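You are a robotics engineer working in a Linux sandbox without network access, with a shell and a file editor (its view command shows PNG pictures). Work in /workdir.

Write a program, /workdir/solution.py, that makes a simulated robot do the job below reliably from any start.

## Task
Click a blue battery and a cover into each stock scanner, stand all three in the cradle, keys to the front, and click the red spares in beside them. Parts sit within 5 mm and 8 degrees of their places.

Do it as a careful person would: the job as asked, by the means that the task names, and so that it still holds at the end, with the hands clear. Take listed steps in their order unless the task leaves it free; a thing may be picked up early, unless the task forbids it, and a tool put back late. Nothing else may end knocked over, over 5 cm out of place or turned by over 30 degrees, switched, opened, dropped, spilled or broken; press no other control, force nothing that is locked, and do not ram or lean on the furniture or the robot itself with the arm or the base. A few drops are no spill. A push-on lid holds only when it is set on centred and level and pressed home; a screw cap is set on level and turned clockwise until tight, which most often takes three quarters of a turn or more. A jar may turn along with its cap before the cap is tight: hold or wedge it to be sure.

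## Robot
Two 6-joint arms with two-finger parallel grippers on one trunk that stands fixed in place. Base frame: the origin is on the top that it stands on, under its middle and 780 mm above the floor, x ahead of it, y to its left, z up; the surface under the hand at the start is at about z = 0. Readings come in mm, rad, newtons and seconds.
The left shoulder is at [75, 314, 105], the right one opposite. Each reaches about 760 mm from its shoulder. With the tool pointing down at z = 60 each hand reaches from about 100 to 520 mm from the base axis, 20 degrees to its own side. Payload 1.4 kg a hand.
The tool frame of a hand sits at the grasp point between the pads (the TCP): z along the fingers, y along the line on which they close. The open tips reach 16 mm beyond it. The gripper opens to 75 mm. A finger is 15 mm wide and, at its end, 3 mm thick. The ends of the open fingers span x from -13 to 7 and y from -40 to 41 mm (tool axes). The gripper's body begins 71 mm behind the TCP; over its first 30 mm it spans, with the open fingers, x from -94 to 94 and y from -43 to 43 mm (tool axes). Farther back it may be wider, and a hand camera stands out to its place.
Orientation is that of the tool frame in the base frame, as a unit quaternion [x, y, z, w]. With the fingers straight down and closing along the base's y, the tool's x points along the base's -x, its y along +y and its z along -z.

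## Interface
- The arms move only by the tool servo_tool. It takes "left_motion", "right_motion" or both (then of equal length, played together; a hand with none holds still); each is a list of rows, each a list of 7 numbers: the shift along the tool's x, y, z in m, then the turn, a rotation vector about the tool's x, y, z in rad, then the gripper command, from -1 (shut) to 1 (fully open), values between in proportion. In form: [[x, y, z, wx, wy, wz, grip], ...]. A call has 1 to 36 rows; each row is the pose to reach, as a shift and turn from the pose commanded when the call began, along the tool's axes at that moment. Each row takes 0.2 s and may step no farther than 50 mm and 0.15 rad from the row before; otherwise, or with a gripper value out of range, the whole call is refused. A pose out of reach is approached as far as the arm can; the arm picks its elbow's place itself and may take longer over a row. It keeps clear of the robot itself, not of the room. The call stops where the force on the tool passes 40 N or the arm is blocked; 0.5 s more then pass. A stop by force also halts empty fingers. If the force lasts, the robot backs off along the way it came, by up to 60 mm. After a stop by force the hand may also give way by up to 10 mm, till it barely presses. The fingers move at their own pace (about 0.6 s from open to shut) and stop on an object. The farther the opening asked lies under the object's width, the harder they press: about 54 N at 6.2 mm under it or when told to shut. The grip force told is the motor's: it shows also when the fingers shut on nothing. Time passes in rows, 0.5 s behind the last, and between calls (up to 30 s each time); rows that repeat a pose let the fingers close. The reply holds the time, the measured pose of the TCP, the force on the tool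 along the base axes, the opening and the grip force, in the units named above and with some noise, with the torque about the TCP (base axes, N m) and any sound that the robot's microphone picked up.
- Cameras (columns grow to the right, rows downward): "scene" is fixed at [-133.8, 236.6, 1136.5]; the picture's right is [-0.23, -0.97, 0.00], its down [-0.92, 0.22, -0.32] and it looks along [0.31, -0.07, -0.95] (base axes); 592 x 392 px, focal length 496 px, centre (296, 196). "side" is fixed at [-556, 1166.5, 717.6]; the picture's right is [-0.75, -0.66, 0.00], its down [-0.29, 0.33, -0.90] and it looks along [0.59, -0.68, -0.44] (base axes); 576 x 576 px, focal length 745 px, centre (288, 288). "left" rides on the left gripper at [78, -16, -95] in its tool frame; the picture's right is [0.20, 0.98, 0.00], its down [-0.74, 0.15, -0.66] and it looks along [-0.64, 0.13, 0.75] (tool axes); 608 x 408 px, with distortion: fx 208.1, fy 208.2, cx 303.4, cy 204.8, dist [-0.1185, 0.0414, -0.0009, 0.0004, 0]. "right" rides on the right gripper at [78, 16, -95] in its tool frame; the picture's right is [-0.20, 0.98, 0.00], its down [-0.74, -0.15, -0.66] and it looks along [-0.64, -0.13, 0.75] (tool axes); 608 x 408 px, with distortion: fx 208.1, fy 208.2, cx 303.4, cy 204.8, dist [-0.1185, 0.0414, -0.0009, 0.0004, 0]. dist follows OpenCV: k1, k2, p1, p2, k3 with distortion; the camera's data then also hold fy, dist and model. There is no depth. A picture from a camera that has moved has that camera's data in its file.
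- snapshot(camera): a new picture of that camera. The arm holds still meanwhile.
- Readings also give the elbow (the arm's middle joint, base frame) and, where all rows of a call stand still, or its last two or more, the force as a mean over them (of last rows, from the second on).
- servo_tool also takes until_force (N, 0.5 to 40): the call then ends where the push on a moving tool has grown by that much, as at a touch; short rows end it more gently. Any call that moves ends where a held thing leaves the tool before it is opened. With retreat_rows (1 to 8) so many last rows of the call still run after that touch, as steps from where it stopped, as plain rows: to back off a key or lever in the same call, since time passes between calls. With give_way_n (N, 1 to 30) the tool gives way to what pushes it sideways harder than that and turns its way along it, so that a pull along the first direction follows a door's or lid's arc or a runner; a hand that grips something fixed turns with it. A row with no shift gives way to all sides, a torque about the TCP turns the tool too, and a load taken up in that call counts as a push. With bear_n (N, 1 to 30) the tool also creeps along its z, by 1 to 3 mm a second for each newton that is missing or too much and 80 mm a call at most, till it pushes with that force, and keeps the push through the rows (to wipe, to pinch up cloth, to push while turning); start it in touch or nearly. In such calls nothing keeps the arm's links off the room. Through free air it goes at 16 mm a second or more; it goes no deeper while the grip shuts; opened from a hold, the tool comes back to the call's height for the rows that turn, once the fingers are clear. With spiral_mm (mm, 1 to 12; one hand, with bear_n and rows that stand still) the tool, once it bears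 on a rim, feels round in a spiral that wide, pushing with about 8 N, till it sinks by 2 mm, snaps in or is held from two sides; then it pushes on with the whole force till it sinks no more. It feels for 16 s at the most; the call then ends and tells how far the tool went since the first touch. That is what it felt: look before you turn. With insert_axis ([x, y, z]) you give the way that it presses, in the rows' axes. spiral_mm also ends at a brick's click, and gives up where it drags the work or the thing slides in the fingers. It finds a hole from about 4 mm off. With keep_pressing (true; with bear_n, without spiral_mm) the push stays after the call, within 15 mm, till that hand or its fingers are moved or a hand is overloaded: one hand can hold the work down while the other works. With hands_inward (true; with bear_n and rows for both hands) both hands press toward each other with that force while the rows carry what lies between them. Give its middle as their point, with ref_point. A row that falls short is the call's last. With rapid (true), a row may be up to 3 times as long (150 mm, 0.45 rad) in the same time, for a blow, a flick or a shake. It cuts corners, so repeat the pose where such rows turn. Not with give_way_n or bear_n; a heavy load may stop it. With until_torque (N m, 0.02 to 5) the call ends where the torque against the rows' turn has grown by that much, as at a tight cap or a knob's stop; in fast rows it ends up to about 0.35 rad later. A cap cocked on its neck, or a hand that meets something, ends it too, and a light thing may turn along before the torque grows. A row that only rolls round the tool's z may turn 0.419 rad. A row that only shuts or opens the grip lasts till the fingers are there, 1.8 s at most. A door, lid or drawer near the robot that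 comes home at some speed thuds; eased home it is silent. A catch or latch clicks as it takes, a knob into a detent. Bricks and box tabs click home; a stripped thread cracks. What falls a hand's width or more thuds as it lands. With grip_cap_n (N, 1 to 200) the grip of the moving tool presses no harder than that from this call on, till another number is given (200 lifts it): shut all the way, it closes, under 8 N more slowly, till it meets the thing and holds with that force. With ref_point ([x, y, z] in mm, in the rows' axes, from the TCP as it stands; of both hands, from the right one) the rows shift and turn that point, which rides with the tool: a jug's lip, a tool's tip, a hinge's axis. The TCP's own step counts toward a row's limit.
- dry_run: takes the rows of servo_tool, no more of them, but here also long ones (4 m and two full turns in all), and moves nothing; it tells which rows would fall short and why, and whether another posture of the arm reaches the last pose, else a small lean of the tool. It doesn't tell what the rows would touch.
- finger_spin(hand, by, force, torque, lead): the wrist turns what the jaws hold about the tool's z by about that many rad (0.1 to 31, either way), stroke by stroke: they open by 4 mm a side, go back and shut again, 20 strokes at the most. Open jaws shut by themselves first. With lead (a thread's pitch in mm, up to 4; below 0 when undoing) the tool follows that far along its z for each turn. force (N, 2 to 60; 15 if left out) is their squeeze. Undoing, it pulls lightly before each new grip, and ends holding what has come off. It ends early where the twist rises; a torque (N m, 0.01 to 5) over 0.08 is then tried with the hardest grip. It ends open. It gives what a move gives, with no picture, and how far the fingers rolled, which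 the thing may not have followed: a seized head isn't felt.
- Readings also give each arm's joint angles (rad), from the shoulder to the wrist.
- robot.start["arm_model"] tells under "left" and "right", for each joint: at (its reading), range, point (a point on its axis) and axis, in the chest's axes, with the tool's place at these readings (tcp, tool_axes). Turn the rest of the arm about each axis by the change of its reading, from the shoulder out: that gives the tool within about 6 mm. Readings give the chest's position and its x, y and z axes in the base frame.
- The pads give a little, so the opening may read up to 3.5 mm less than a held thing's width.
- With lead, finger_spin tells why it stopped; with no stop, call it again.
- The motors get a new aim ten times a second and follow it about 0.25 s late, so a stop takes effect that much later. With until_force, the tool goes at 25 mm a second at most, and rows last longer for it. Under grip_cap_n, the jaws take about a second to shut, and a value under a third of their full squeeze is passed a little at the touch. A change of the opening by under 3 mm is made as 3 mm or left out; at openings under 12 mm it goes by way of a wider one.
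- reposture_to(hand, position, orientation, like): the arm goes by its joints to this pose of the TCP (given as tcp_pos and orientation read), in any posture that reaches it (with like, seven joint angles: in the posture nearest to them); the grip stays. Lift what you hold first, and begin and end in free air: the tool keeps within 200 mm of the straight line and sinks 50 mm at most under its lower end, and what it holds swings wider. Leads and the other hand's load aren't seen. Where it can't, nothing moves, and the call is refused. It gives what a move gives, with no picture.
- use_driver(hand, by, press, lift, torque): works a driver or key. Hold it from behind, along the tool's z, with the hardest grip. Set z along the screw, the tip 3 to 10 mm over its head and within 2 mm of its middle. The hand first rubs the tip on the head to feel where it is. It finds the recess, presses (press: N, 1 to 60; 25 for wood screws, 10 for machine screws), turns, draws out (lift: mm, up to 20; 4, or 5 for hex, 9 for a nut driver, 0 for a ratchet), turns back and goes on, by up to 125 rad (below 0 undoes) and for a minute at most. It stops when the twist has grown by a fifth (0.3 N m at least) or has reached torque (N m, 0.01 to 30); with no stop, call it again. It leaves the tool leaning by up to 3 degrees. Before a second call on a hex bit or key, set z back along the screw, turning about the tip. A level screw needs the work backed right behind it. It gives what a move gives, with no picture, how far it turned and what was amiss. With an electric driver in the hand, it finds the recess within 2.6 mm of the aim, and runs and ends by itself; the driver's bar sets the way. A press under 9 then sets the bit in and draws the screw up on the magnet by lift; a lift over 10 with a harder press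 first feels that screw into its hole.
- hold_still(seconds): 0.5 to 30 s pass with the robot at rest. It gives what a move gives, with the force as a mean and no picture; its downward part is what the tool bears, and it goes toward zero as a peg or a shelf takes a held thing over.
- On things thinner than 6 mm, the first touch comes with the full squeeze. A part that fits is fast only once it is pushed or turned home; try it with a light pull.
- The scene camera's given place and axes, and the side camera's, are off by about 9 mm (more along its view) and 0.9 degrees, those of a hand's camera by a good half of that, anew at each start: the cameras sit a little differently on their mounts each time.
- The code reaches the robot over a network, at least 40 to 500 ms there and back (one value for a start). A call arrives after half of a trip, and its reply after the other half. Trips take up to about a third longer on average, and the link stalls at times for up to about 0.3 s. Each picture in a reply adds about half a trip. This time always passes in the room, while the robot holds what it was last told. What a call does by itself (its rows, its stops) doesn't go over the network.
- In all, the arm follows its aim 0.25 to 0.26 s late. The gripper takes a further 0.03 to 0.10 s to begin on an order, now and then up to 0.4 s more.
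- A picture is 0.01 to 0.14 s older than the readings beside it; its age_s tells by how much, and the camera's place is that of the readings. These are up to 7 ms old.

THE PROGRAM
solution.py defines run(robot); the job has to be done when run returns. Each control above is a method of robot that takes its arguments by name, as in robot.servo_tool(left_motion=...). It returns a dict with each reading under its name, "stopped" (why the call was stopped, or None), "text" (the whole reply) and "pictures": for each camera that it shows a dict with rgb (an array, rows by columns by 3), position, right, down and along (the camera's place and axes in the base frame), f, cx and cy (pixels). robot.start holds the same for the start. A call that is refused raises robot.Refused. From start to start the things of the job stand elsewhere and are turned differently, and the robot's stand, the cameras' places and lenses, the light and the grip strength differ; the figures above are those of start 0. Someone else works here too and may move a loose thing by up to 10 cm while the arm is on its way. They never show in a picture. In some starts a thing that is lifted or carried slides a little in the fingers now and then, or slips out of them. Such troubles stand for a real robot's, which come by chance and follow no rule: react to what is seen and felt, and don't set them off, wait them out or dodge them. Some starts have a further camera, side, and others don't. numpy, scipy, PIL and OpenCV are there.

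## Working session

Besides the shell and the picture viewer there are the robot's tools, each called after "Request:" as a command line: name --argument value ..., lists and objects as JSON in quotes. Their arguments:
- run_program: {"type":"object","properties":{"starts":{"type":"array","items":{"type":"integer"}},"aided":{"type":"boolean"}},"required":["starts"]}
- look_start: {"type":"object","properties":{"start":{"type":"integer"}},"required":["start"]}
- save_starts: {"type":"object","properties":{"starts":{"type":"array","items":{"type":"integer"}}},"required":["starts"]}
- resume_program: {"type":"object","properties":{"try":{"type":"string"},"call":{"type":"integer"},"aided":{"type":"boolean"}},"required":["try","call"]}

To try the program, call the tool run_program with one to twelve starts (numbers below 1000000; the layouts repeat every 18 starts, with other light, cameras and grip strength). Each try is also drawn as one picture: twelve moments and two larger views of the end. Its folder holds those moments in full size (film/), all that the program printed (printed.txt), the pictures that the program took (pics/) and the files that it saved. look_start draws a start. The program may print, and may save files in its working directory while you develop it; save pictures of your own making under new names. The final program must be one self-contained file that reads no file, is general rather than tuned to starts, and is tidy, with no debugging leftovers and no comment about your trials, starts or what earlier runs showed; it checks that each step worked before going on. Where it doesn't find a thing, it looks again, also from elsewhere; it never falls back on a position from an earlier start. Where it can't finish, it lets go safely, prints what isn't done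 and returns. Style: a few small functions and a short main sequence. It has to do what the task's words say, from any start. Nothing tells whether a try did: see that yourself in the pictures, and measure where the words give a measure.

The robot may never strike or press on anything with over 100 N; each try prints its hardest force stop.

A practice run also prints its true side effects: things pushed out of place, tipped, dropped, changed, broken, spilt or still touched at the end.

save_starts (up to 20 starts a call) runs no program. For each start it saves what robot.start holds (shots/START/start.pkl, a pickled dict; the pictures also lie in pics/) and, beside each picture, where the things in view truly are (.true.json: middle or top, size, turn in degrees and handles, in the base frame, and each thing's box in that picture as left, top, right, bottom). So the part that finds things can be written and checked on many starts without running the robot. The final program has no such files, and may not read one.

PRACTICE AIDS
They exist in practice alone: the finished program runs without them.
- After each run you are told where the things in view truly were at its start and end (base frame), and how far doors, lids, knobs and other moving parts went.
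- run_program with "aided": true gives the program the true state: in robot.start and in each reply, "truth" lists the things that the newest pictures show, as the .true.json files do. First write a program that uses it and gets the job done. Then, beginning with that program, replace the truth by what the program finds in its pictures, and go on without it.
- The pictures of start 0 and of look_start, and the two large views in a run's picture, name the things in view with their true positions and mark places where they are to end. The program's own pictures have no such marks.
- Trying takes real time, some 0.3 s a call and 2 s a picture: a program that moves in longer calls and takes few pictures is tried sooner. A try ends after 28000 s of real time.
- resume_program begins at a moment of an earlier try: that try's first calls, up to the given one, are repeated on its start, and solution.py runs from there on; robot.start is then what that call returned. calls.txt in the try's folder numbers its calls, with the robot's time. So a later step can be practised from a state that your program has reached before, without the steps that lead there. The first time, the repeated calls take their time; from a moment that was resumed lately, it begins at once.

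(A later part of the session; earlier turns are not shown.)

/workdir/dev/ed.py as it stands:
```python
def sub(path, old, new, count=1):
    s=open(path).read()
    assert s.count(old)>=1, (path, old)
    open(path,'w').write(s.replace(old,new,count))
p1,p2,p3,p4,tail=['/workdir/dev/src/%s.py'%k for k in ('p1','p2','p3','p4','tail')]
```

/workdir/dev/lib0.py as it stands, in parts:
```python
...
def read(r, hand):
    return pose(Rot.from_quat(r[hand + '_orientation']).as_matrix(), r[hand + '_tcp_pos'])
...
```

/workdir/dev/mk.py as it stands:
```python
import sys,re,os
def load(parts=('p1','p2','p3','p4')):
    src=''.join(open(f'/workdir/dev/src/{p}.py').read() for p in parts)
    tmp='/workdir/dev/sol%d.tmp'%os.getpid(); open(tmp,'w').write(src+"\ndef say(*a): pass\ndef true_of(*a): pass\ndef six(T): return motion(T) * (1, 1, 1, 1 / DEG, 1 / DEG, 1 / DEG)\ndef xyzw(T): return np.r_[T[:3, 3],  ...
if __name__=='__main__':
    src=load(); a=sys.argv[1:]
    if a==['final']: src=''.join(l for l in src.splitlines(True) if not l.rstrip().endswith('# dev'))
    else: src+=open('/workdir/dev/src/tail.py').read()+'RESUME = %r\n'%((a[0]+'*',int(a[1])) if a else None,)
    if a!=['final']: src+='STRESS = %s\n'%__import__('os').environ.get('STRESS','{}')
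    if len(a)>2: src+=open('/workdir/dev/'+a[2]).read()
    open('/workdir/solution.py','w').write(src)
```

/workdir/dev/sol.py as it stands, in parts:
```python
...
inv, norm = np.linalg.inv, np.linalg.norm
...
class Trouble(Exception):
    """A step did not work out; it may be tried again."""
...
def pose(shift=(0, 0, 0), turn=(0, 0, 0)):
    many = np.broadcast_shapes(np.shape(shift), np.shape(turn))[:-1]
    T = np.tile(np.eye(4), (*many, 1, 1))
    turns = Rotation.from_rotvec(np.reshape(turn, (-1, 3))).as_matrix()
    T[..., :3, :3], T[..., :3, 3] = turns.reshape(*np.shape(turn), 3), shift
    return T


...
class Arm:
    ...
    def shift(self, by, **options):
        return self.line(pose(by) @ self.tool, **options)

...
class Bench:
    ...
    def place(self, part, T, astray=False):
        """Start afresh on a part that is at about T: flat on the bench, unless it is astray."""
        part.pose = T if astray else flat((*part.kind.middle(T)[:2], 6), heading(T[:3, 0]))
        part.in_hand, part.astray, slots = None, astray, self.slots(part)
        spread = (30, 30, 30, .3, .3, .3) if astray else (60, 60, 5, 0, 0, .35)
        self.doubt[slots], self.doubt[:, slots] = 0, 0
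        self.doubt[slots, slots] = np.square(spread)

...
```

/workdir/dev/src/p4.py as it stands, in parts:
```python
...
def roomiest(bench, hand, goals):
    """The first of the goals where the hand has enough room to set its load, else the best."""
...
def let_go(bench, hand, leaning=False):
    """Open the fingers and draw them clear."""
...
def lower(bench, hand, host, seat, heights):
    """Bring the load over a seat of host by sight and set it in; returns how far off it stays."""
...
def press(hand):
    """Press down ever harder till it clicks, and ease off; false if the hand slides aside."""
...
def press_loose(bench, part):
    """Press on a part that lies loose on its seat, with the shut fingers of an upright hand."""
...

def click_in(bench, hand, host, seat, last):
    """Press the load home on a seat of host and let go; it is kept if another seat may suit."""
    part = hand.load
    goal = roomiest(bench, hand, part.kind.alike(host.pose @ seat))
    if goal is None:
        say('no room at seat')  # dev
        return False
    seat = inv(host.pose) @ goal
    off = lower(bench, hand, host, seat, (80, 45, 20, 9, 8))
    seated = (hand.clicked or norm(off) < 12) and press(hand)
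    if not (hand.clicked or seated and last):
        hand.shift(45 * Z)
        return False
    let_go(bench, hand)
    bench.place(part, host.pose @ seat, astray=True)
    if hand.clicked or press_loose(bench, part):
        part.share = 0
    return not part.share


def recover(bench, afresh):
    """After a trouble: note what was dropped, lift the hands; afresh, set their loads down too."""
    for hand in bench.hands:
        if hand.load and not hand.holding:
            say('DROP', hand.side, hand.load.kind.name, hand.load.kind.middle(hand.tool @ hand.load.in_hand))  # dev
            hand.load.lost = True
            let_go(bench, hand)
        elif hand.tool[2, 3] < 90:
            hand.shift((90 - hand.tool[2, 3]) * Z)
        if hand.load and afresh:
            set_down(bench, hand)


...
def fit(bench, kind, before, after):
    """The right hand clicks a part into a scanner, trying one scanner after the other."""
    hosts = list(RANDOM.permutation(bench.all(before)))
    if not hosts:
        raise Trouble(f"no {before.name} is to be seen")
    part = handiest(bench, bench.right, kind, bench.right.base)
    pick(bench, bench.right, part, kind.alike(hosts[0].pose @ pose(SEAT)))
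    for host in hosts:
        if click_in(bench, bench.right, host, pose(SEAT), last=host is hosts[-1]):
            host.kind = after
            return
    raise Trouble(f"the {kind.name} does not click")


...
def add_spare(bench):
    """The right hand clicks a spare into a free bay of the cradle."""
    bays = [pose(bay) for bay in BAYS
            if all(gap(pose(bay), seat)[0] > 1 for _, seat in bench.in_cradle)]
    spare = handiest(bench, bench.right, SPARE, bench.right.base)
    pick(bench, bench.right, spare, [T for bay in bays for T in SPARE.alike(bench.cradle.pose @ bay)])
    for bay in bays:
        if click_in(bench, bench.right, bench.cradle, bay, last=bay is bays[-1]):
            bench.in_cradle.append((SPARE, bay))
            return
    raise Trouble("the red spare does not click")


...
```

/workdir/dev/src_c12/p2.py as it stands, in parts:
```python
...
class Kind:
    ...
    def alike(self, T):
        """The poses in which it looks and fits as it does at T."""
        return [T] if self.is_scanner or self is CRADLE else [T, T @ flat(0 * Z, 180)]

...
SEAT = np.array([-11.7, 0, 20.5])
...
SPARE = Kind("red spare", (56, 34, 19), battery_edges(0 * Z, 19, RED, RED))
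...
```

```bash
cd /workdir/dev; export PYTHONPATH=.:$PYTHONPATH OMP_NUM_THREADS=1; cp -r src/* src_c12/; cat ed.py; cat > /tmp/e.py <<'EOF'
from ed import *
s=open('/workdir/dev/src/p4.py').read()
a=s.index('def click_in('); b=s.index('def recover(')
s=s[:a]+'''def click_in(bench, hand, seats):
    """Try the load on one seat after the other; returns the host and seat where it clicks."""
    part = hand.load
    goals = [(host, roomiest(bench, hand, part.kind.alike(host.pose @ seat))) for host, seat in seats]
    seats = [(host, inv(host.pose) @ goal) for host, goal in goals if goal is not None]
    while seats:
        host, seat = seats.pop(0)
        off = lower(bench, hand, host, seat, (80, 45, 20, 9, 8))
        seated = (hand.clicked or norm(off) < 12) and press(hand)
        if not (hand.clicked or seated and not seats):
            hand.shift(45 * Z)
            continue
        let_go(bench, hand)
        bench.place(part, host.pose @ seat, astray=True)
        if hand.clicked or press_loose(bench, part):
            part.share = 0
            return host, seat
    raise Trouble(f"the {part.kind.name} does not click")


'''+s[b:]
open('/workdir/dev/src/p4.py','w').write(s)
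sub(p4,'''    for host in hosts:
        if click_in(bench, bench.right, host, pose(SEAT), last=host is hosts[-1]):
            host.kind = after
            return
    raise Trouble(f"the {kind.name} does not click")
''','''    host, _ = click_in(bench, bench.right, [(host, pose(SEAT)) for host in hosts])
    host.kind = after
''')
sub(p4,'''    for bay in bays:
        if click_in(bench, bench.right, bench.cradle, bay, last=bay is bays[-1]):
            bench.in_cradle.append((SPARE, bay))
            return
    raise Trouble("the red spare does not click")
''','''    _, seat = click_in(bench, bench.right, [(bench.cradle, bay) for bay in bays])
    bench.in_cradle.append((SPARE, seat))
''')
EOF
python3 /tmp/e.py; cat src/p2.py; cat src/tail.py | head -130
```

```text
def sub(path, old, new, count=1):
    s=open(path).read()
    assert s.count(old)>=1, (path, old)
    open(path,'w').write(s.replace(old,new,count))
p1,p2,p3,p4,tail=['/workdir/dev/src/%s.py'%k for k in ('p1','p2','p3','p4','tail')]


# ---------------------------------------------------------------- what the parts look like

# Weights of red, green and blue. Those of a hue add up to zero.
LIGHT, YELLOW, BLUE, RED, WHITE, NOT_YELLOW = np.array(
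    [(2, 2, 2), (3, 3, -6), (-3, -3, 6), (6, -3, -3), (0, 6, 0), (-3, -3, 5.9)]) / 6
WALL = 4.2
EDGE = np.dtype([("point", float, 3), ("along", float, 3), ("face", float, 3), ("side", float, 3),
                 ("colour", float, 3), ("outline", bool), ("radius", float), ("room", float)])


def edge(a, b, count, face, side, colour, outline=False, radius=0, room=99):
    """Points from a to b where the colour falls off toward side; room is the way to its like."""
    a, b = np.array(a, float), np.array(b, float)
    return [(a + (b - a) * (k + .5) / count, unit(b - a), face, side, colour, outline, radius, room)
            for k in range(count)]


def patch(middle, size, counts, colour, room, face=Z):
    """The borders of a rectangle on a level face."""
    found = []
    for (along, across), count, sign in (
            (*pair, sign) for pair in zip(((X, Y), (Y, X)), counts) for sign in (-1, 1)):
        centre = middle + sign * across * (across[:2] @ size) / 2
        half = along * max((along[:2] @ size) / 2 - 1.5, .4)
        found += edge(centre - half, centre + half, count, face, sign * across, colour, room=room)
    return found


def block(middle, size, counts, colour, radius=0, room=99):
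    """The edges of a block, each of which counts where it lies on the block's outline."""
    half, found = np.array(size) / 2 - radius, []
    for (along, a, b), count in zip(((X, Y, Z), (Y, Z, X), (Z, X, Y)), counts):
        for face, side in itertools.product((a, -a), (b, -b)):
            centre, reach = middle + (face + side) * half, along * (along @ half - 2)
            found += edge(centre - reach, centre + reach, count, face, side, colour,
                          True, radius, room)
    return found


def well(floor):
    """The low black wall round a battery's seat."""
    found = []
    for sign in (-1, 1):
        for place, size, counts in ((19 * Y, (57.3, 2.8, WALL), (14, 0, 0)),
                                    (30.05 * X, (2.8, 35.2, WALL), (0, 9, 0))):
            found += block(floor + sign * place + WALL / 2 * Z, size, counts, -LIGHT, room=3)
    return found


def battery_edges(seat, height, sides, ends, label=WHITE):
    body = seat + height / 2 * Z, (55, 33.3, height)
    return (patch(seat + height * Z, (44.35, 26.3), (12, 8), label, 3)
            + block(*body, (12, 0, 0), sides) + block(*body, (0, 8, 2), ends))


def filled_well(floor, height, *colours):
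    return (battery_edges(floor + WALL * Z, height - WALL, *colours)
            + block(floor + WALL / 2 * Z, (62.9, 40.8, WALL), (12, 8, 0), -LIGHT, room=3))


def cover_edges(seat, way):
    """A cover's stripes lie a little off its middle, toward one end or the other."""
    top = seat + (way / 2, 0, 18)
    stripes = [patch(top + 4.02 * k * X, (1.9, 28.2), (0, 3), LIGHT, 1.6) for k in range(-3, 4)]
    ends = [patch(top + 4.02 * k * X, (1.9, 28.2), (1, 0), LIGHT, 4) for k in range(-3, 4)]
    return (sum(stripes + ends, patch(top, (26, 28.2), (0, 7), LIGHT, 2.5))
            + block(seat + 9 * Z, (68.9, 47.4, 18), (14, 10, 2), -LIGHT))


def cradle_edges(*spares):
    """spares are the numbers of the bays that are filled."""
    found = []
    for rim in POCKETS:
        found += patch(rim, (33.9, 68), (7, 12), LIGHT, 3) + patch(rim, (27.2, 61.3), (7, 12), -LIGHT, 3)
    for k, bay in enumerate(BAYS):
        contacts = [patch(bay + y * Y, (8, 3), (2, 1), YELLOW, 2) for y in (-5, 0, 5)]
        found += filled_well(bay, 19, RED, RED) if k in spares else sum(contacts, well(bay))
    return found


def transformed(edges, T):
    edges = edges.copy()
    edges["point"] = apply(T, edges["point"])
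    for key in ("along", "face", "side"):
        edges[key] = (edges[key] @ T[:3, :3].T).round(9)
    return edges


class Kind:
    """A sort of part: its body, the hump on that (foot and size) and its sets of edges."""

    def __init__(self, name, size, *looks, hump=None, carries=None):
        self.name, self.size, self.is_scanner = name, np.array(size, float), "scanner" in name
        self.looks, self.carries = [np.array(edges, EDGE) for edges in looks], carries
        blocks = [(0 * Z, self.size), (0 * Z, self.size * (1 / 3, 1, 1))] + [hump] * bool(hump)
        spans = [foot + np.multiply(size, ((-.5, -.5, 0), (.5, .5, 1))) for foot, size in blocks]
        self.hull = np.vstack([corners(*span) for span in spans])
        self.solids = [box(np.eye(4), *span) for span in spans[::2]]

    def boxes(self, T):
        return [(T @ middle, half) for middle, half in self.solids]

    def middle(self, T):
        return apply(T, [self.size * Z / 2])[0]

    def settled(self, T):
        """The pose that it sinks to on the bare bench."""
        rest = rest_of(T)
        turn = T[:2, :3] @ rest[:2, :3].T
        level = flat(0 * Z, heading((np.trace(turn), turn[1, 0] - turn[0, 1]))) @ rest
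        ground = apply(level, self.hull)[:, 2].min()
        return pose((*(self.middle(T) - self.middle(level))[:2], 6 - ground)) @ level

    def leaning(self, axis, lean):
        """Its pose when raised from lying flat: on an edge, or turned over in its place."""
        pivot = np.cross(axis, Z) * self.size / 2 if lean < 90 else self.size * Z / 2
        T = pose(pivot, axis * lean * DEG) @ pose(-pivot)
        return pose(-apply(T, self.hull)[:, 2].min() * Z) @ T

    def alike(self, T):
        """The poses in which it looks and fits as it does at T."""
        return [T] if self.is_scanner or self is CRADLE else [T, T @ flat(0 * Z, 180)]

    def flat_guesses(self, middle, radius, count=20000):
        """Many poses in which it may lie flat round middle."""
        count, turn = (3000, .35) if self is CRADLE else (count, np.pi)
        places = (middle + RANDOM.uniform(-radius, radius, (count, 3))) * (1, 1, 0) + 6 * Z
        return pose(places, Z * RANDOM.uniform(-turn, turn, (count, 1)))

    def fallen_guesses(self, middle, radius, likely, count=29000):
        """Many poses in which it may lie round middle after a fall, and some near a likely one."""
        leans = RANDOM.normal(size=(count, 3)) * (1, 1, 0) * RANDOM.uniform(0, 25 * DEG, (count, 1))
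        turns = pose(turn=leans) @ RANDOM.choice(RESTS, count, p=(.4, .2, .15, .15, .05, .05))
        points = apply(turns, self.hull)
        turns[:, :3, 3] = (Z * RANDOM.exponential(8, (count, 1)) - 2 * Z
                           - points.min(1) - np.ptp(points, axis=1) * (.5, .5, 0))
        steps = RANDOM.normal(size=(2, count // 10, 3)) * RANDOM.uniform(.1, 1, (count // 10, 1))
        return np.vstack([self.flat_guesses(middle, radius, count) @ turns,
                          pose(steps[0] * (40, 40, 15)) @ likely @ pose(turn=steps[1] * 12 * DEG)])


SEAT = np.array([-11.7, 0, 20.5])
BAYS = [np.array([0, y, 12.2]) for y in (-151, -89)]
POCKETS = [np.array([.5, y, 44]) for y in (134.8, 59.6, -15.5)]
BODY = (block(10.25 * Z, (149.55, 53.5, 20.5), (30, 12, 2), YELLOW, 4)
        + patch(-15.75 * X, (104.7, 44.8), (16, 10), NOT_YELLOW, 4, -Z)
        + patch(-15.3 * X, (11, 27.4), (3, 8), RED, 4, -Z))

BATTERY = Kind("blue battery", (56, 34, 14), battery_edges(0 * Z, 14, BLUE, NOT_YELLOW))
SPARE = Kind("red spare", (56, 34, 19), battery_edges(0 * Z, 19, RED, RED))
COVER = Kind("cover", (70, 48, 18), *(cover_edges(0 * Z, way) for way in (1, -1)))
EMPTY = Kind("empty scanner", (150, 54, 20.5), BODY + well(SEAT), hump=(SEAT, (63, 41, WALL)))
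LOADED = Kind("scanner with battery", EMPTY.size,
              BODY + filled_well(SEAT, 14, Z, Z, (1, 0, -.4)),
              hump=(SEAT, (63, 41, 14)), carries=BATTERY)
CLOSED = Kind("scanner with cover", EMPTY.size, *(BODY + cover_edges(SEAT, way) for way in (1, -1)),
              hump=(SEAT, COVER.size), carries=COVER)
CRADLE = Kind("cradle", (100, 364, 16), cradle_edges(), cradle_edges(0), cradle_edges(1),
              hump=(POCKETS[1] * (1, 1, 0), (36, 220, 44)))

RESTS = [pose(turn=turn * 90 * DEG) for turn in (0 * X, 2 * X, X, -X, Y, -Y)]


def rest_of(T):
    """The turn that lays a part on the side which is the lowest at T."""
    return max(RESTS, key=lambda rest: rest[2] @ (*T[2, :3], 0))


def finger_edges(width):
    found, facing = [], np.array([.6, 0, -.8])
    for s in (-1, 1):
        for a, b, count, side in (((-17.5, 0, 5), (-44.9, 0, -35), 14, (-.3, -s, .3)),
                                  ((5, 3, 8), (5.9, 5.6, -10), 6, s * Y),
                                  ((5.9, 8.2, -18), (5.9, 18.1, -42), 10, s * Y),
                                  ((5, .5, 14), (5, 1.5, 14), 2, X + Z)):
            ends = (np.array([a, b]) + Y * width / 2) * (1, s, 1)
            found += edge(*ends, count, facing, side, -LIGHT)
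    return np.array(found, EDGE)


def gripper_solids(width):
    """Corner points of convex pieces that make up the fingers and the gripper's body."""
    sections = [(16, -13, 7, 3), (-15, -32, 7, 8), (-38, -48, 7, 18), (-60, -88, 7, 30)]
    rings = [corners((back, 0, z), (front, thick, z)) + Y * width / 2
             for z, back, front, thick in sections]
    fingers = [np.vstack(pair) * (1, s, 1) for s in (-1, 1) for pair in zip(rings, rings[1:])]
    return fingers + [corners((-95, -70, -100), (7, 70, -58))]


# ---------------------------------------------------------------- pictures

Sight = collections.namedtuple("Sight", "share pose covariance support")


def best_of(sights):
    return max(sights, key=lambda sight: sight.share)


class View:
    """A picture of a hand camera. Poses here are in the camera's frame."""

    def __init__(self, picture):
        self.lens = {key: picture[key] for key in ("f", "fy", "cx", "cy", "dist")}
        self.image = cv2.GaussianBlur(np.float32(picture["rgb"]), (5, 5), .6)
        self.hidden = np.zeros(self.image.shape[:2], np.float32)

    def project(self, points):
        x, y = np.moveaxis(points[..., :2] / np.maximum(points[..., 2:], 1), -1, 0)
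        k1, k2, p1, p2, k3 = self.lens["dist"]
        r = np.minimum(x * x + y * y, 25)
        bulge = 1 + r * (k1 + r * (k2 + r * k3))
        u = x * bulge + 2 * p1 * x * y + p2 * (r + 2 * x * x)
        v = y * bulge + 2 * p2 * x * y + p1 * (r + 2 * y * y)
        return np.stack([self.lens["f"] * u + self.lens["cx"],
                         self.lens["fy"] * v + self.lens["cy"]], -1)

    def hide(self, points):
        """Leave out the pixels that a convex solid covers."""
        outline = cv2.convexHull(np.int32(np.clip(self.project(points), -2000, 2000)))
        cv2.fillConvexPoly(self.hidden, outline, 1)
        cv2.polylines(self.hidden, [outline], True, 1, 5)

    def sample(self, pixels):
        """Colours at a grid of pixels, and whether each can be seen."""
        pixels = np.float32(np.clip(pixels, -9, 2000))
        hidden = cv2.remap(self.hidden, pixels, None, cv2.INTER_LINEAR, borderValue=1)
        return cv2.remap(self.image, pixels, None, cv2.INTER_CUBIC), hidden < .1

    def blackness(self, poses):
        """For each pose of a cover, which share of its inside is black in the picture."""
        colours, seen = self.sample(self.project(apply(poses, .7 * COVER.hull + 2.7 * Z)))
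        black = seen & (colours.max(-1) < 80) & (colours @ YELLOW < 3)
        return black.sum(-1) / np.maximum(seen.sum(-1), 10)

    def lay_out(self, edges, T):
        """The edges that face the camera: their pixels, normals, scales and pose derivatives."""
        if inv(T)[2, 3] < SEAT[2] / 2:  # from its key side, a scanner hides what is on its back
            edges = edges[edges["point"][:, 2] < SEAT[2] - 1]
        points, along, face, side = (transformed(edges, T)[key] for key in EDGE.names[:4])
        front, flank = (face * points).sum(1) < 0, (side * points).sum(1) < 0
        out = unit(np.cross(along, points))
        out *= np.sign((out * (side + face * edges["outline"][:, None])).sum(1))[:, None]
        points += out * edges["radius"][:, None]
        pixels = self.project(points)
        slopes = np.stack([self.project(points + .01 * e) - pixels for e in (X, Y, Z)], -1) * 100
        normal = unit(np.einsum("nij,nj->ni", slopes, along))[:, ::-1] * (1, -1)
        slope = np.einsum("ni,nij->nj", normal, slopes)
        sign = np.sign((slope * out).sum(1))[:, None]
        normal, slope = normal * sign, slope * sign
        scale = np.where(edges["outline"], (slope * out).sum(1), np.abs((slope * side).sum(1)))
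        seen = (np.where(edges["outline"], front != flank, front) & (points[:, 2] > 20)
                & (edges["room"] * scale > 1.4) & self.sample(pixels[None])[1][0])
        change = np.c_[slope, np.cross(points, slope)] @ adjoint(T)
        return edges[seen], pixels[seen], normal[seen], scale[seen], change[seen]

    def contrast(self, edges, pixels, normal, offsets):
        """How sharply each edge's colour falls at the offsets along its normal, and how bright."""
        def across(shift):
            line = pixels[:, None] + normal[:, None] * (offsets + shift)[:, None]
            samples = [self.sample(line + k * normal[:, None, ::-1] * (1, -1)) for k in (-1, 0, 1)]
            colours = np.mean([colour for colour, _ in samples], 0)
            level = np.einsum("nsc,nc->ns", colours, edges["colour"])
            level[(level < 0) & (edges["colour"] == BLUE).all(1)[:, None]] = 0
            return level, colours.mean(2), samples[1][1]
        inner, outer = np.array(across(-.5)), np.array(across(.5))
        return (inner[0] - outer[0]) * inner[2] * outer[2], (inner[1] + outer[1]) / 2 + 15

    def snap(self, edges, T, spread, reach):
        """The best of many poses drawn round T, judged by the edges within reach pixels."""
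        edges, pixels, normal, _, change = self.lay_out(edges, T)
        if len(edges) < 12:
            return T
        fall, light = self.contrast(edges, pixels, normal, np.arange(-reach, reach + .1, .5))
        strength, best = np.tanh(np.maximum(fall / light - .015, 0) / .06), np.zeros(6)
        for blur, share in ((reach / 3, 1), (reach / 6, .4), (reach / 12, .15)):
            blurred = gaussian_filter1d(maximum_filter1d(strength, int(blur) | 1), blur / 2 + .5)
            steps = np.vstack([best, best + RANDOM.normal(size=(2500, 6)) * spread * share])
            cells = np.clip(np.rint(2 * (steps @ change.T + reach)), 0, 4 * reach).astype(int)
            best = steps[(blurred[np.arange(len(edges)), cells].mean(1)
                          - .01 * ((steps / spread) ** 2).sum(1)).argmax()]
        return moved(T, best)

    def refine(self, edges, T, prior, spread):
        """Fit a pose to the nearest edges, and tell which share of them match."""
        covariance = np.diag(spread ** 2)
        for reach in (3, 3, 2, 2, 1.5, 1.5):
            seen, pixels, normal, scale, change = self.lay_out(edges, T)
            if len(seen) < 20:
                return Sight(0, T, covariance, 0)
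            offsets = np.arange(-reach - .25, reach + .3, .25)
            fall, light = self.contrast(seen, pixels, normal, offsets)
            near = np.abs(offsets) <= np.minimum(reach, seen["room"] * scale)[:, None]
            rows, peak = np.arange(len(seen)), np.where(near, fall, -999).argmax(1)
            a, b, c = (fall[rows, peak + k] for k in (-1, 0, 1))
            sharp = (b > .022 * light[rows, peak]) & (b >= a) & (b >= c)
            miss = offsets[peak] + (a - c) / np.minimum(a - 2 * b + c, -1e-6) / 8
            pull, step = motion(inv(T) @ prior) / spread ** 2, np.zeros(6)
            for _ in range(3):
                weight = sharp / (1 + ((miss - change @ step) * 4 / reach) ** 2) / .5 ** 2
                covariance = inv(change.T @ (weight[:, None] * change) + np.diag(spread ** -2))
                step = covariance @ (change.T @ (weight * miss) + pull)
            T = moved(T, step)
        match, crosswise = sharp & (np.abs(miss - change @ step) < .8), np.abs(seen["along"][:, 1]) > .9
        share = min(match[which].sum() / max(which.sum(), least)
                    for which, least in ((crosswise, 4), (~crosswise, 20)))
        return Sight(share, T, covariance, match.sum() - (~match).sum())

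    def fit(self, edges, T, spread):
        """Find a part's pose near T; spread tells how far off T may be, in mm and degrees."""
        spread = np.multiply(spread, (1, 1, 1, DEG, DEG, DEG))
        fits = [self.refine(edges, T, T, spread)]
        for reach in (14, 30):
            if fits[-1].share < .85:
                near = self.snap(edges, self.snap(edges, T, spread, reach), spread / 3, 8)
                fits.append(self.refine(edges, near, T, spread))
        return best_of(fits)

    def find(self, kind, T, spread):
        return best_of(self.fit(edges, T, spread) for edges in kind.looks)

    def edge_maps(self, colours):
        """For each colour and each of 16 ways in the picture, how sharply it falls off that way."""
        image, maps = cv2.GaussianBlur(self.image, (5, 5), .8), []
        ways = np.float32([flat(0 * Z, k * 22.5)[:2, 0] for k in range(16)])
        for colour in np.float32(colours):
            level, light = image @ colour, image.mean(2) + 15
            fall = -np.stack(np.gradient(level)[::-1], -1)
            strength = np.tanh(np.maximum(norm(fall, axis=-1) / light - .01, 0) / .05)
            if colour.sum() == 0:
                strength *= cv2.dilate(np.uint8(level > .15 * light), np.ones((5, 5)))
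            maps += [strength * np.maximum(unit(fall) @ way, 0) ** 4 * (self.hidden == 0)
                     for way in ways]
        return maps

    def agreement(self, edges, layers, poses, maps):
        """For each of many poses, by how much the edges found outweigh the edges missing."""
        eye = inv(poses)[:, None, :3, 3]
        rays = edges["point"] - eye
        front, flank = (np.einsum("nmi,mi->nm", rays, edges[key]) < 0 for key in ("face", "side"))
        seen = np.where(edges["outline"], front != flank, front)
        seen &= (eye[..., 2] > SEAT[2] / 2) | (edges["point"][:, 2] < SEAT[2] - 1)
        n, m = np.nonzero(seen)
        out, turns = unit(np.cross(edges["along"][m], rays[n, m])), poses[n, :3, :3]
        outward = edges["side"] + edges["face"] * edges["outline"][:, None]
        out *= np.sign((out * outward[m]).sum(1))[:, None]
        points = np.einsum("nij,nj->ni", turns, rays[n, m] + out * edges["radius"][m, None])
        way = np.rint(heading(np.einsum("nij,nj->in", turns, out)) / 22.5).astype(int) % 16
        u, v = np.clip(np.rint(self.project(points)), 0, np.array(maps.shape[:0:-1]) - 1).astype(int).T
        return np.bincount(n, maps[16 * layers[m] + way, v, u], len(poses))

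    def candidates(self, kind, poses, spread, count):
        """Breed the likeliest poses of a kind from many guesses, by steps of about spread."""
        edges = kind.looks[0][kind.looks[0]["room"] > 2]
        edges = edges[::max(2, len(edges) // 120)]
        colours, layers = np.unique(edges["colour"], axis=0, return_inverse=True)
        sharp, blind = self.edge_maps(colours), np.pad(self.hidden[1:-1, 1:-1], 1, constant_values=1)
        for reach in (9, 7, 5, 5, 3, 3, 1):
            maps = np.array([np.where(blind, -.1, cv2.blur(cv2.dilate(one, np.ones((reach, reach))),
                                                           (reach, reach)) - .35) for one in sharp])
            scores = np.concatenate([self.agreement(edges, layers, poses[k:k + 2000], maps)
                                     for k in range(0, len(poses), 2000)])
            best = distinct(kind, poses[np.argsort(-scores)[:5000]], 15 * reach)
            steps = RANDOM.normal(size=(len(best), 400 // reach, 6)) * spread * reach / 9
            steps[:, 0] = 0
            poses = (best[:, None] @ pose(steps[..., :3], steps[..., 3:] * DEG)).reshape(-1, 4, 4)
        return best[:count]


def distinct(kind, poses, count):
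    """The first so many poses, without those that are much like an earlier one."""
    marks = np.array([apply(T, kind.hull[[0, 3, 5]]).reshape(-1, 9) for T in kind.alike(poses)])
    kept, left = [], np.arange(len(poses))
    while len(left) and len(kept) < count:
        kept.append(left[0])
        apart = norm(marks[:, left] - marks[0, left[0]], axis=-1).min(0)
        left = left[apart > 1.2 * min(kind.size[1], 54)]
    return poses[kept]


# ================= dev instrumentation
import pickle as _pk, time as _tm, traceback as _tb
np.set_printoptions(suppress=True, precision=1, linewidth=220)
_LOG = []; _OUT = open('dev.txt', 'w'); _S = dict(n=0, truth=[], pic=None)
def say(*a):
    print('[%d]' % _S['n'], *a, file=_OUT, flush=True)
class _Proxy:
    def __init__(s, robot):
        s._r = robot; s.start = robot.start; s.Refused = robot.Refused; _S['truth'] = robot.start.get('truth') or []
    def __getattr__(s, name):
        def call(**kw):
            _checkpoint(); _S['n'] += 1
            r = getattr(s._r, name)(**kw)
            if name == 'snapshot':
                _S['pic'] = (_S['n'], kw['camera'])
                if r.get('truth'): _S['truth'] = r['truth']
                if r.get('heard'): say('   heard in snapshot', r['heard'])
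                _LOG.append(dict(n=_S['n'], name=name, kw=kw, truth=r.get('truth'), pic={k: v for k, v in r['pictures'][kw['camera']].items() if k != 'rgb'}))
            else:
                _LOG.append(dict(n=_S['n'], name=name, kw=kw, r={k: v for k, v in r.items() if k not in ('pictures', 'truth')}))
                extra = [l for l in r['text'].split('\n') if not l.startswith(('time_s', 'left_', 'right_', 'chest', 'left joints', 'right joints', 'stops so far'))]
                extra = [l.replace('the force on the tool changed by as much as was asked; the commanded pose now lies on the row\'s line, as far along as the tool got', 'TOUCH') for l in extra]
                opts = {k: v for k, v in kw.items() if 'motion' not in k and k != 'insert_axis'}
                h = 'left' if 'left_motion' in kw else 'right'
                if extra or r.get('stopped') or opts:
                    say('   ', h, 't=%.0f' % r['time_s'], opts, 'p', r[h + '_tcp_pos'], 'F', r[h + '_ft_force'], 'w', r[h + '_width'], '|', ' / '.join(extra)[:400])
            return r
        return call
def six(T): return motion(T) * (1, 1, 1, 1 / DEG, 1 / DEG, 1 / DEG)
def xyzw(T): return np.r_[T[:3, 3], heading(T[:3, 0])]
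def truth(*keys):
    return [(t['name'][-7:], t['centre'], t.get('yaw'), t.get('tilt')) for t in _S['truth'] if any(k in t['name'] for k in keys) and 'cradle' not in t['name']]
_NAMES = {'blue': 'scanner battery', 'red': 'spare battery', 'cover': 'battery cover', 'cradle': 'scanner cradle'}
def true_of(kind, T):
    name = _NAMES.get(kind.name.split()[0], 'stock scanner'); c = apply(T, [kind.size * Z / 2])[0]
    ts = [t for t in _S['truth'] if t['name'] == name]
    return min(ts, key=lambda t: norm(np.array(t['centre']) - c)) if ts else None
def true_offset(host, hand, seat):
    L = hand.tool @ hand.load.in_hand; a, b = true_of(host.kind, host.pose), true_of(hand.load.kind, L)
    if not (a and b): return
    yaw = a['yaw'] + 90; yaw += 180 * round((heading(host.pose[:3, 0]) - yaw) / 180)
    H = flat((*a['centre'][:2], a['foot_top_z'][0]), yaw); h = 25 if hand.load.kind is CLOSED else hand.load.kind.size[2]
    est = apply(inv(host.pose) @ L, [h / 2 * Z])[0]; true = apply(inv(H), [b['centre']])[0]
    say('TRUE', hand.load.kind.name, 'true-est', true - est, 'tilt', b.get('tilt'), 'dyaw %.0f' % ((b['yaw'] - a['yaw'] + 45) % 90 - 45), 'est', six(inv(host.pose @ seat) @ L))
_fit = View.fit
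def _logged_fit(self, edges, T, spread):
    out = _fit(self, edges, T, spread)
    name, look = next(((k, i) for k, v in globals().items() if isinstance(v, Kind) for i, e in enumerate(v.looks) if e is edges), (None, 0))
    if name or out.share > 0:
        _LOG.append(dict(n=_S['n'], name='fit', pic=_S['pic'], kind=name, look=look, edges=None if name else edges, T0=T, spread=spread, T=out.pose, cov=out.covariance, share=out.share))
    return out
View.fit = _logged_fit
_view = Hand.view
def _logged_view(self):
    v = _view(self)
    _LOG.append(dict(n=_S['n'], name='view', side=self.side, tool=self.tool, mount=self.mount, errors=self.errors.copy(), reply={k: x for k, x in self.reply.items() if k not in ('pictures', 'truth')}))
    return v
Hand.view = _logged_view
import copy as _cp, glob as _gl
_STATES = {}; _init = Bench.__init__
def _bench_init(self, robot):
    _init(self, robot); _S['bench'] = self
Bench.__init__ = _bench_init
def _enc(v, b):
    if isinstance(v, Kind): return ('KIND', next(k for k, x in globals().items() if x is v))
    if isinstance(v, Part): return ('PART', b.parts.index(v)) if v in b.parts else None
    if isinstance(v, Arm): return ('HAND', b.hands.index(v))
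    if isinstance(v, (list, tuple)): return [_enc(x, b) for x in v]
    if isinstance(v, np.ndarray): return np.float32(v) if v.size > 999 else v.copy()
    if isinstance(v, dict): return {k: _enc(x, b) for k, x in v.items() if k not in ('pictures', 'truth')}
    return v
def _dec(v, b):
    if v == ('KIND', 'CARD') if isinstance(v, tuple) else False: return 'OLD'
    if isinstance(v, tuple) and len(v) == 2 and isinstance(v[0], str): return {'KIND': globals(), 'PART': b.parts, 'HAND': b.hands}[v[0]][v[1]]
    if isinstance(v, list): return [_dec(x, b) for x in v]
    if isinstance(v, np.ndarray) and v.dtype == np.float32: return np.float64(v)
    return v
def _checkpoint():
    b = _S.get('bench')
    if b is None: return
    skip = ('robot', 'finger_pictures', 'hands', 'parts', 'left', 'right', 'twists', 'limits', 'pivots', 'axes', 'zero', 'home', 'other', 'bench')
    d = lambda o: {k: _enc(v, b) for k, v in vars(o).items() if k not in skip}
    _STATES[_S['n']] = dict(bench=d(b), hands=[d(h) for h in b.hands], parts=[d(p) for p in b.parts])
def restore(robot, pattern, n):
    L = _pk.load(open(sorted(_gl.glob('/workdir/runs/' + pattern + '/log.pkl'))[-1], 'rb')); st = L['states'][n]
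    robot.start = _S['start'] = L['start']; _S['n'] = n
    b = Bench(robot); b.parts += [Part(None, None) for _ in st['parts']]
    for o, d in zip([b, *b.hands, *b.parts], [st['bench'], *st['hands'], *st['parts']]):
        vars(o).update({k: _dec(v, b) for k, v in d.items()})
    for h in b.hands: h.finger_pictures = [None] * 99
    for p in b.parts:
        if p.kind == 'OLD': p.kind, p.share = BATTERY, 0
    if 'walls' not in st['bench'] and b.frame is not None:
        f = b.frame; b.walls += [box(f, *m) for m in MARGINS] + [box(f @ CARD[0], *CARD[1:])]
    b.left.reply = b.right.reply = max((h.reply for h in b.hands), key=lambda r: r['time_s'])
    return b
def resumed(robot, bench, steps):
    if not RESUME: return bench, steps
    b = restore(robot, *RESUME)
    return b, steps[-getattr(b, 'left_to_do', len(steps)):]
_arm_send = Arm.send; _DICE = np.random.default_rng()
def _stress_send(self, steps, **options):
    rate = STRESS.get(self.side[0] + self.load.kind.name[:2], 0) if self.load and not options and self.value('grip_force') > 5 else 0
    if rate and _S.get('dropped', 0) < STRESS['most'] and _DICE.random() < rate * (len(steps) + 1) / 60:
        k = _DICE.integers(len(steps)); steps = (list(steps) + [steps[-1]] * 3)[:k + 3]; _S['dropped'] = _S.get('dropped', 0) + 1
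        rows = [[*map(float, motion(step) * (1e-3, 1e-3, 1e-3, 1, 1, 1)), -1 if j < k else min(1, (self.span + 14) / 37.5 - 1)] for j, step in enumerate(steps)]
        say('INJECTED', self.load.kind.name, self.load.kind.middle(self.tool @ steps[k] @ self.load.in_hand))
        self.reply.update(self.robot.servo_tool(**{self.side + '_motion': rows})); return self.reply['stopped']
    return _arm_send(self, steps, **options)
Arm.send = _stress_send
_main = run
def run(robot):
    t0 = _tm.process_time()
    try:
        proxy = _Proxy(robot)
        if RESUME: proxy.start = _pk.load(open(sorted(_gl.glob('/workdir/runs/' + RESUME[0] + '/log.pkl'))[-1], 'rb'))['start']
        _main(proxy)
    except BaseException:
        say(_tb.format_exc()); print(_tb.format_exc()[-600:])
    finally:
        say('cpu', _tm.process_time() - t0)
        _checkpoint(); st = dict(_S.get('start') or robot.start)
        st['pictures'] = {k: {a: x for a, x in p.items() if a != 'rgb'} for k, p in st.get('pictures', {}).items()}
        _pk.dump(dict(start=st, log=_LOG, states=_STATES), open('log.pkl', 'wb'))
```

```bash
cd /workdir/dev; export PYTHONPATH=.:$PYTHONPATH OMP_NUM_THREADS=1; python3 mk.py; python3 -m py_compile ../solution.py && echo ok; cp -r src/* src_c12/; df -h /workdir | tail -1; du -sh ../runs
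```

```text
ok
/dev/vda        252G  3.8G   78G   5% /
2.3G	../runs
```

Request:
run_program --starts '[78,79,80,81,82,83,84,85,86,87,88,89]'

```text
start 78: the program ran to its end; ended at 1002 s after 642 calls; force stops 0; side effects: none; picture: runs/039_start78/film.png
truly, at the start (base frame, mm): stock scanner middle [425.0, 535.0, 21.0], turned -88.0 degrees; stock scanner middle [423.0, 635.0, 21.0], turned -93.0 degrees; stock scanner middle [263.0, 585.0, 21.0], turned -89.0 degrees; scanner battery middle [217.0, -160.0, 15.0], turned -87.0 degrees; scanner battery middle [219.0, -240.0, 15.0], turned -94.0 degrees; scanner battery middle [289.0, -153.0, 15.0], turned 94.0 degrees; spare battery middle [301.0, -240.0, 18.0], turned -92.0 degrees; spare battery middle [381.0, -160.0, 18.0], turned -85.0 degrees; battery cover middle [381.0, -245.0, 17.0], turned -90.0 degrees; battery cover middle [467.0, -162.0, 17.0], turned -90.0 degrees; battery cover middle [469.0, -245.0, 17.0], turned -90.0 degrees; rubber stamp middle [250.0, -320.0, 39.0], turned -90.0 degrees; price checker middle [612.0, -345.0, 104.0], turned -90.0 degrees; block of goods-in forms middle [265.0, -460.0, 5.0], turned -90.0 degrees; scanner cradle middle [243.0, 270.0, 30.0], turned -90.0 degrees; shampoo bottle middle [655.0, -181.0, 160.0], turned -88.0 degrees
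truly, at the end (base frame, mm): stock scanner middle [246.0, 330.0, 95.0], turned -90.0 degrees; stock scanner middle [249.0, 256.0, 95.0], turned -90.0 degrees; stock scanner middle [248.0, 405.0, 95.0], turned -90.0 degrees; scanner battery middle [263.0, 405.0, 107.0], turned 90.0 degrees; scanner battery middle [264.0, 256.0, 106.0], turned 90.0 degrees; spare battery middle [243.0, 120.0, 30.0], turned -89.0 degrees; spare battery middle [243.0, 182.0, 30.0], turned -90.0 degrees; battery cover middle [263.0, 330.0, 107.0], turned 90.0 degrees; battery cover middle [266.0, 256.0, 106.0], turned 90.0 degrees; battery cover middle [265.0, 405.0, 107.0], turned 90.0 degrees; rubber stamp middle [250.0, -320.0, 39.0], turned -90.0 degrees; block of goods-in forms middle [265.0, -460.0, 5.0], turned -90.0 degrees; scanner cradle middle [243.0, 270.0, 30.0], turned -90.0 degrees; price checker switch middle [610.0, -338.0, 210.0], slid to 0.0 (shut 0.0, open 14.0); price checker middle [612.0, -345.0, 104.0], turned -90.0 degrees; lab beaker middle [395.0, 725.0, 48.0], turned -180.0 degrees
truly, parts that move: ticket printer switch slides from 0 (shut) to 14 (open) mm: 0 at the start, 0 to 0 on the way, 0 at the end; price checker switch slides from 0 (shut) to 14 (open) mm: 0 at the start, 0 to 0 on the way, 0 at the end; flip lid turns from 0 (shut) to 165 (open) degrees: -0 at the start, -0 to -0 on the way, 0 at the end; flip lid turns from 0 (shut) to 165 (open) degrees: -0 at the start, -0 to -0 on the way, -0 at the end; flip lid turns from 0 (shut) to 165 (open) degrees: -0 at the start, -0 to -0 on the way, -0 at the end; kitchen scale tare button slides from 0 (shut) to 2 (open) mm: -0 at the start, -0 to -0 on the way, -0 at the end; flip lid turns from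 0 (shut) to 165 (open) degrees: 0 at the start, 0 to 0 on the way, 0 at the end; flip lid turns from 0 (shut) to 165 (open) degrees: 0 at the start, 0 to 0 on the way, 0 at the end
blue battery True 6
blue battery True 14
blue battery True 14
cover False 30
cover True 14
cover False 30
cover True 14
cover True 6
red spare True 14
red spare True 22
All done.

start 79: the program ran to its end; ended at 1338 s after 759 calls; force stops 0; side effects: none; picture: runs/039_start79/film.png
truly, at the start (base frame, mm): stock scanner middle [425.0, 535.0, 21.0], turned -88.0 degrees; stock scanner middle [423.0, 635.0, 21.0], turned -93.0 degrees; stock scanner middle [263.0, 585.0, 21.0], turned -89.0 degrees; scanner battery middle [217.0, -160.0, 15.0], turned -87.0 degrees; scanner battery middle [219.0, -240.0, 15.0], turned -94.0 degrees; scanner battery middle [286.0, -145.0, 15.0], turned 10.0 degrees; spare battery middle [301.0, -240.0, 18.0], turned -92.0 degrees; spare battery middle [381.0, -160.0, 18.0], turned -85.0 degrees; battery cover middle [381.0, -245.0, 17.0], turned -90.0 degrees; battery cover middle [468.0, -153.0, 17.0], turned -36.0 degrees; battery cover middle [469.0, -245.0, 17.0], turned -90.0 degrees; rubber stamp middle [250.0, -320.0, 39.0], turned -90.0 degrees; price checker middle [612.0, -345.0, 104.0], turned -90.0 degrees; block of goods-in forms middle [265.0, -460.0, 5.0], turned -90.0 degrees; scanner cradle middle [243.0, 270.0, 30.0], turned -90.0 degrees; ticket printer switch middle [525.0, -524.0, 103.0], slid to 0.0 (shut 0.0, open 14.0)
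truly, at the end (base frame, mm): stock scanner middle [246.0, 329.0, 95.0], turned -90.0 degrees; stock scanner middle [250.0, 255.0, 95.0], turned -90.0 degrees; stock scanner middle [246.0, 404.0, 95.0], turned -90.0 degrees; scanner battery middle [265.0, 255.0, 106.0], turned 90.0 degrees; scanner battery middle [260.0, 404.0, 107.0], turned -90.0 degrees; spare battery middle [243.0, 120.0, 30.0], turned -90.0 degrees; spare battery middle [243.0, 182.0, 30.0], turned -90.0 degrees; battery cover middle [262.0, 329.0, 107.0], turned 90.0 degrees; battery cover middle [267.0, 255.0, 106.0], turned 90.0 degrees; battery cover middle [262.0, 404.0, 107.0], turned 90.0 degrees; rubber stamp middle [250.0, -320.0, 39.0], turned -90.0 degrees; block of goods-in forms middle [265.0, -460.0, 5.0], turned -90.0 degrees; scanner cradle middle [243.0, 270.0, 30.0], turned -90.0 degrees; lab beaker middle [395.0, 725.0, 48.0], turned -180.0 degrees; price checker switch middle [610.0, -338.0, 210.0], slid to 0.0 (shut 0.0, open 14.0); price checker middle [612.0, -345.0, 104.0], turned -90.0 degrees
truly, parts that move: ticket printer switch slides from 0 (shut) to 14 (open) mm: 0 at the start, 0 to 0 on the way, 0 at the end; price checker switch slides from 0 (shut) to 14 (open) mm: 0 at the start, 0 to 0 on the way, 0 at the end; kitchen scale tare button slides from 0 (shut) to 2 (open) mm: -0 at the start, -0 to -0 on the way, -0 at the end; flip lid turns from 0 (shut) to 165 (open) degrees: 0 at the start, 0 to 0 on the way, 0 at the end
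blue battery True 6
blue battery True 6
blue battery True 14
cover True 14
cover True 14
cover False 30
None False 30
fit: the cover does not click
fit: the cover does not click
fit: the cover does not click
cover True 22
red spare True 14
red spare True 14
All done.

start 80: the program ran to its end; ended at 1592 s after 858 calls; force stops 0; side effects: none; picture: runs/039_start80/film.png
truly, at the start (base frame, mm): stock scanner middle [425.0, 535.0, 21.0], turned -88.0 degrees; stock scanner middle [423.0, 635.0, 21.0], turned -93.0 degrees; stock scanner middle [213.0, 569.0, 21.0], turned 115.0 degrees; scanner battery middle [217.0, -160.0, 15.0], turned -87.0 degrees; scanner battery middle [219.0, -240.0, 15.0], turned -94.0 degrees; scanner battery middle [299.0, -160.0, 15.0], turned -88.0 degrees; spare battery middle [301.0, -240.0, 18.0], turned -92.0 degrees; spare battery middle [381.0, -160.0, 18.0], turned -85.0 degrees; battery cover middle [381.0, -245.0, 17.0], turned -90.0 degrees; battery cover middle [467.0, -162.0, 17.0], turned -90.0 degrees; battery cover middle [469.0, -245.0, 17.0], turned -90.0 degrees; rubber stamp middle [250.0, -320.0, 39.0], turned -90.0 degrees; price checker middle [612.0, -345.0, 104.0], turned -90.0 degrees; block of goods-in forms middle [265.0, -460.0, 5.0], turned -90.0 degrees; scanner cradle middle [243.0, 270.0, 30.0], turned -90.0 degrees; ticket printer switch middle [525.0, -524.0, 103.0], slid to 0.0 (shut 0.0, open 14.0)
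truly, at the end (base frame, mm): stock scanner middle [250.0, 330.0, 95.0], turned -90.0 degrees; stock scanner middle [250.0, 256.0, 95.0], turned -90.0 degrees; stock scanner middle [246.0, 405.0, 95.0], turned -90.0 degrees; scanner battery middle [265.0, 330.0, 106.0], turned 90.0 degrees; scanner battery middle [265.0, 256.0, 106.0], turned 90.0 degrees; spare battery middle [243.0, 120.0, 30.0], turned 91.0 degrees; spare battery middle [243.0, 182.0, 30.0], turned -90.0 degrees; battery cover middle [267.0, 330.0, 106.0], turned 90.0 degrees; battery cover middle [267.0, 256.0, 106.0], turned 90.0 degrees; battery cover middle [262.0, 405.0, 107.0], turned 90.0 degrees; rubber stamp middle [250.0, -320.0, 39.0], turned -90.0 degrees; block of goods-in forms middle [265.0, -460.0, 5.0], turned -90.0 degrees; scanner cradle middle [243.0, 270.0, 30.0], turned -90.0 degrees; ticket printer switch middle [525.0, -524.0, 103.0], slid to 0.0 (shut 0.0, open 14.0); lab beaker middle [395.0, 725.0, 48.0], turned -180.0 degrees; price checker switch middle [610.0, -338.0, 210.0], slid to 0.0 (shut 0.0, open 14.0)
truly, parts that move: ticket printer switch slides from 0 (shut) to 14 (open) mm: 0 at the start, 0 to 0 on the way, 0 at the end; price checker switch slides from 0 (shut) to 14 (open) mm: 0 at the start, 0 to 0 on the way, 0 at the end; kitchen scale tare button slides from 0 (shut) to 2 (open) mm: -0 at the start, -0 to -0 on the way, -0 at the end; flip lid turns from 0 (shut) to 165 (open) degrees: 0 at the start, 0 to 0 on the way, 0 at the end; flip lid turns from 0 (shut) to 165 (open) degrees: 0 at the start, 0 to 0 on the way, 0 at the end; flip lid turns from 0 (shut) to 165 (open) degrees: 0 at the start, 0 to 0 on the way, 0 at the end; top drawer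 unit drawer slides from 0 (shut) to 455 (open) mm: 0 at the start, 0 to 0 on the way, 0 at the end
blue battery True 14
blue battery True 6
blue battery True 14
cover False 30
cover True 6
cover False 30
cover True 6
fit: the cover is not in the fingers
cover False 14
fit: the cover does not click
cover True 14
stand: the scanner with cover is not in the fingers
red spare True 6
add_spare: the red spare is not in the fingers
add_spare: the red spare is not in the fingers
red spare False 30
None True 22
All done.

start 81: the program ran to its end; ended at 1699 s after 805 calls; force stops 0; side effects: none; picture: runs/039_start81/film.png
truly, at the start (base frame, mm): stock scanner middle [425.0, 535.0, 21.0], turned -88.0 degrees; stock scanner middle [423.0, 635.0, 21.0], turned -93.0 degrees; stock scanner middle [217.0, 601.0, 21.0], turned 53.0 degrees; scanner battery middle [217.0, -160.0, 15.0], turned -87.0 degrees; scanner battery middle [226.0, -231.0, 15.0], turned 154.0 degrees; scanner battery middle [314.0, -143.0, 15.0], turned 12.0 degrees; spare battery middle [301.0, -240.0, 18.0], turned -92.0 degrees; spare battery middle [381.0, -160.0, 18.0], turned -85.0 degrees; battery cover middle [371.0, -243.0, 17.0], turned 8.0 degrees; battery cover middle [467.0, -162.0, 17.0], turned -90.0 degrees; battery cover middle [469.0, -245.0, 17.0], turned -90.0 degrees; rubber stamp middle [250.0, -320.0, 39.0], turned -90.0 degrees; price checker middle [612.0, -345.0, 104.0], turned -90.0 degrees; block of goods-in forms middle [265.0, -460.0, 5.0], turned -90.0 degrees; scanner cradle middle [243.0, 270.0, 30.0], turned -90.0 degrees; ticket printer switch middle [525.0, -524.0, 103.0], slid to 0.0 (shut 0.0, open 14.0)
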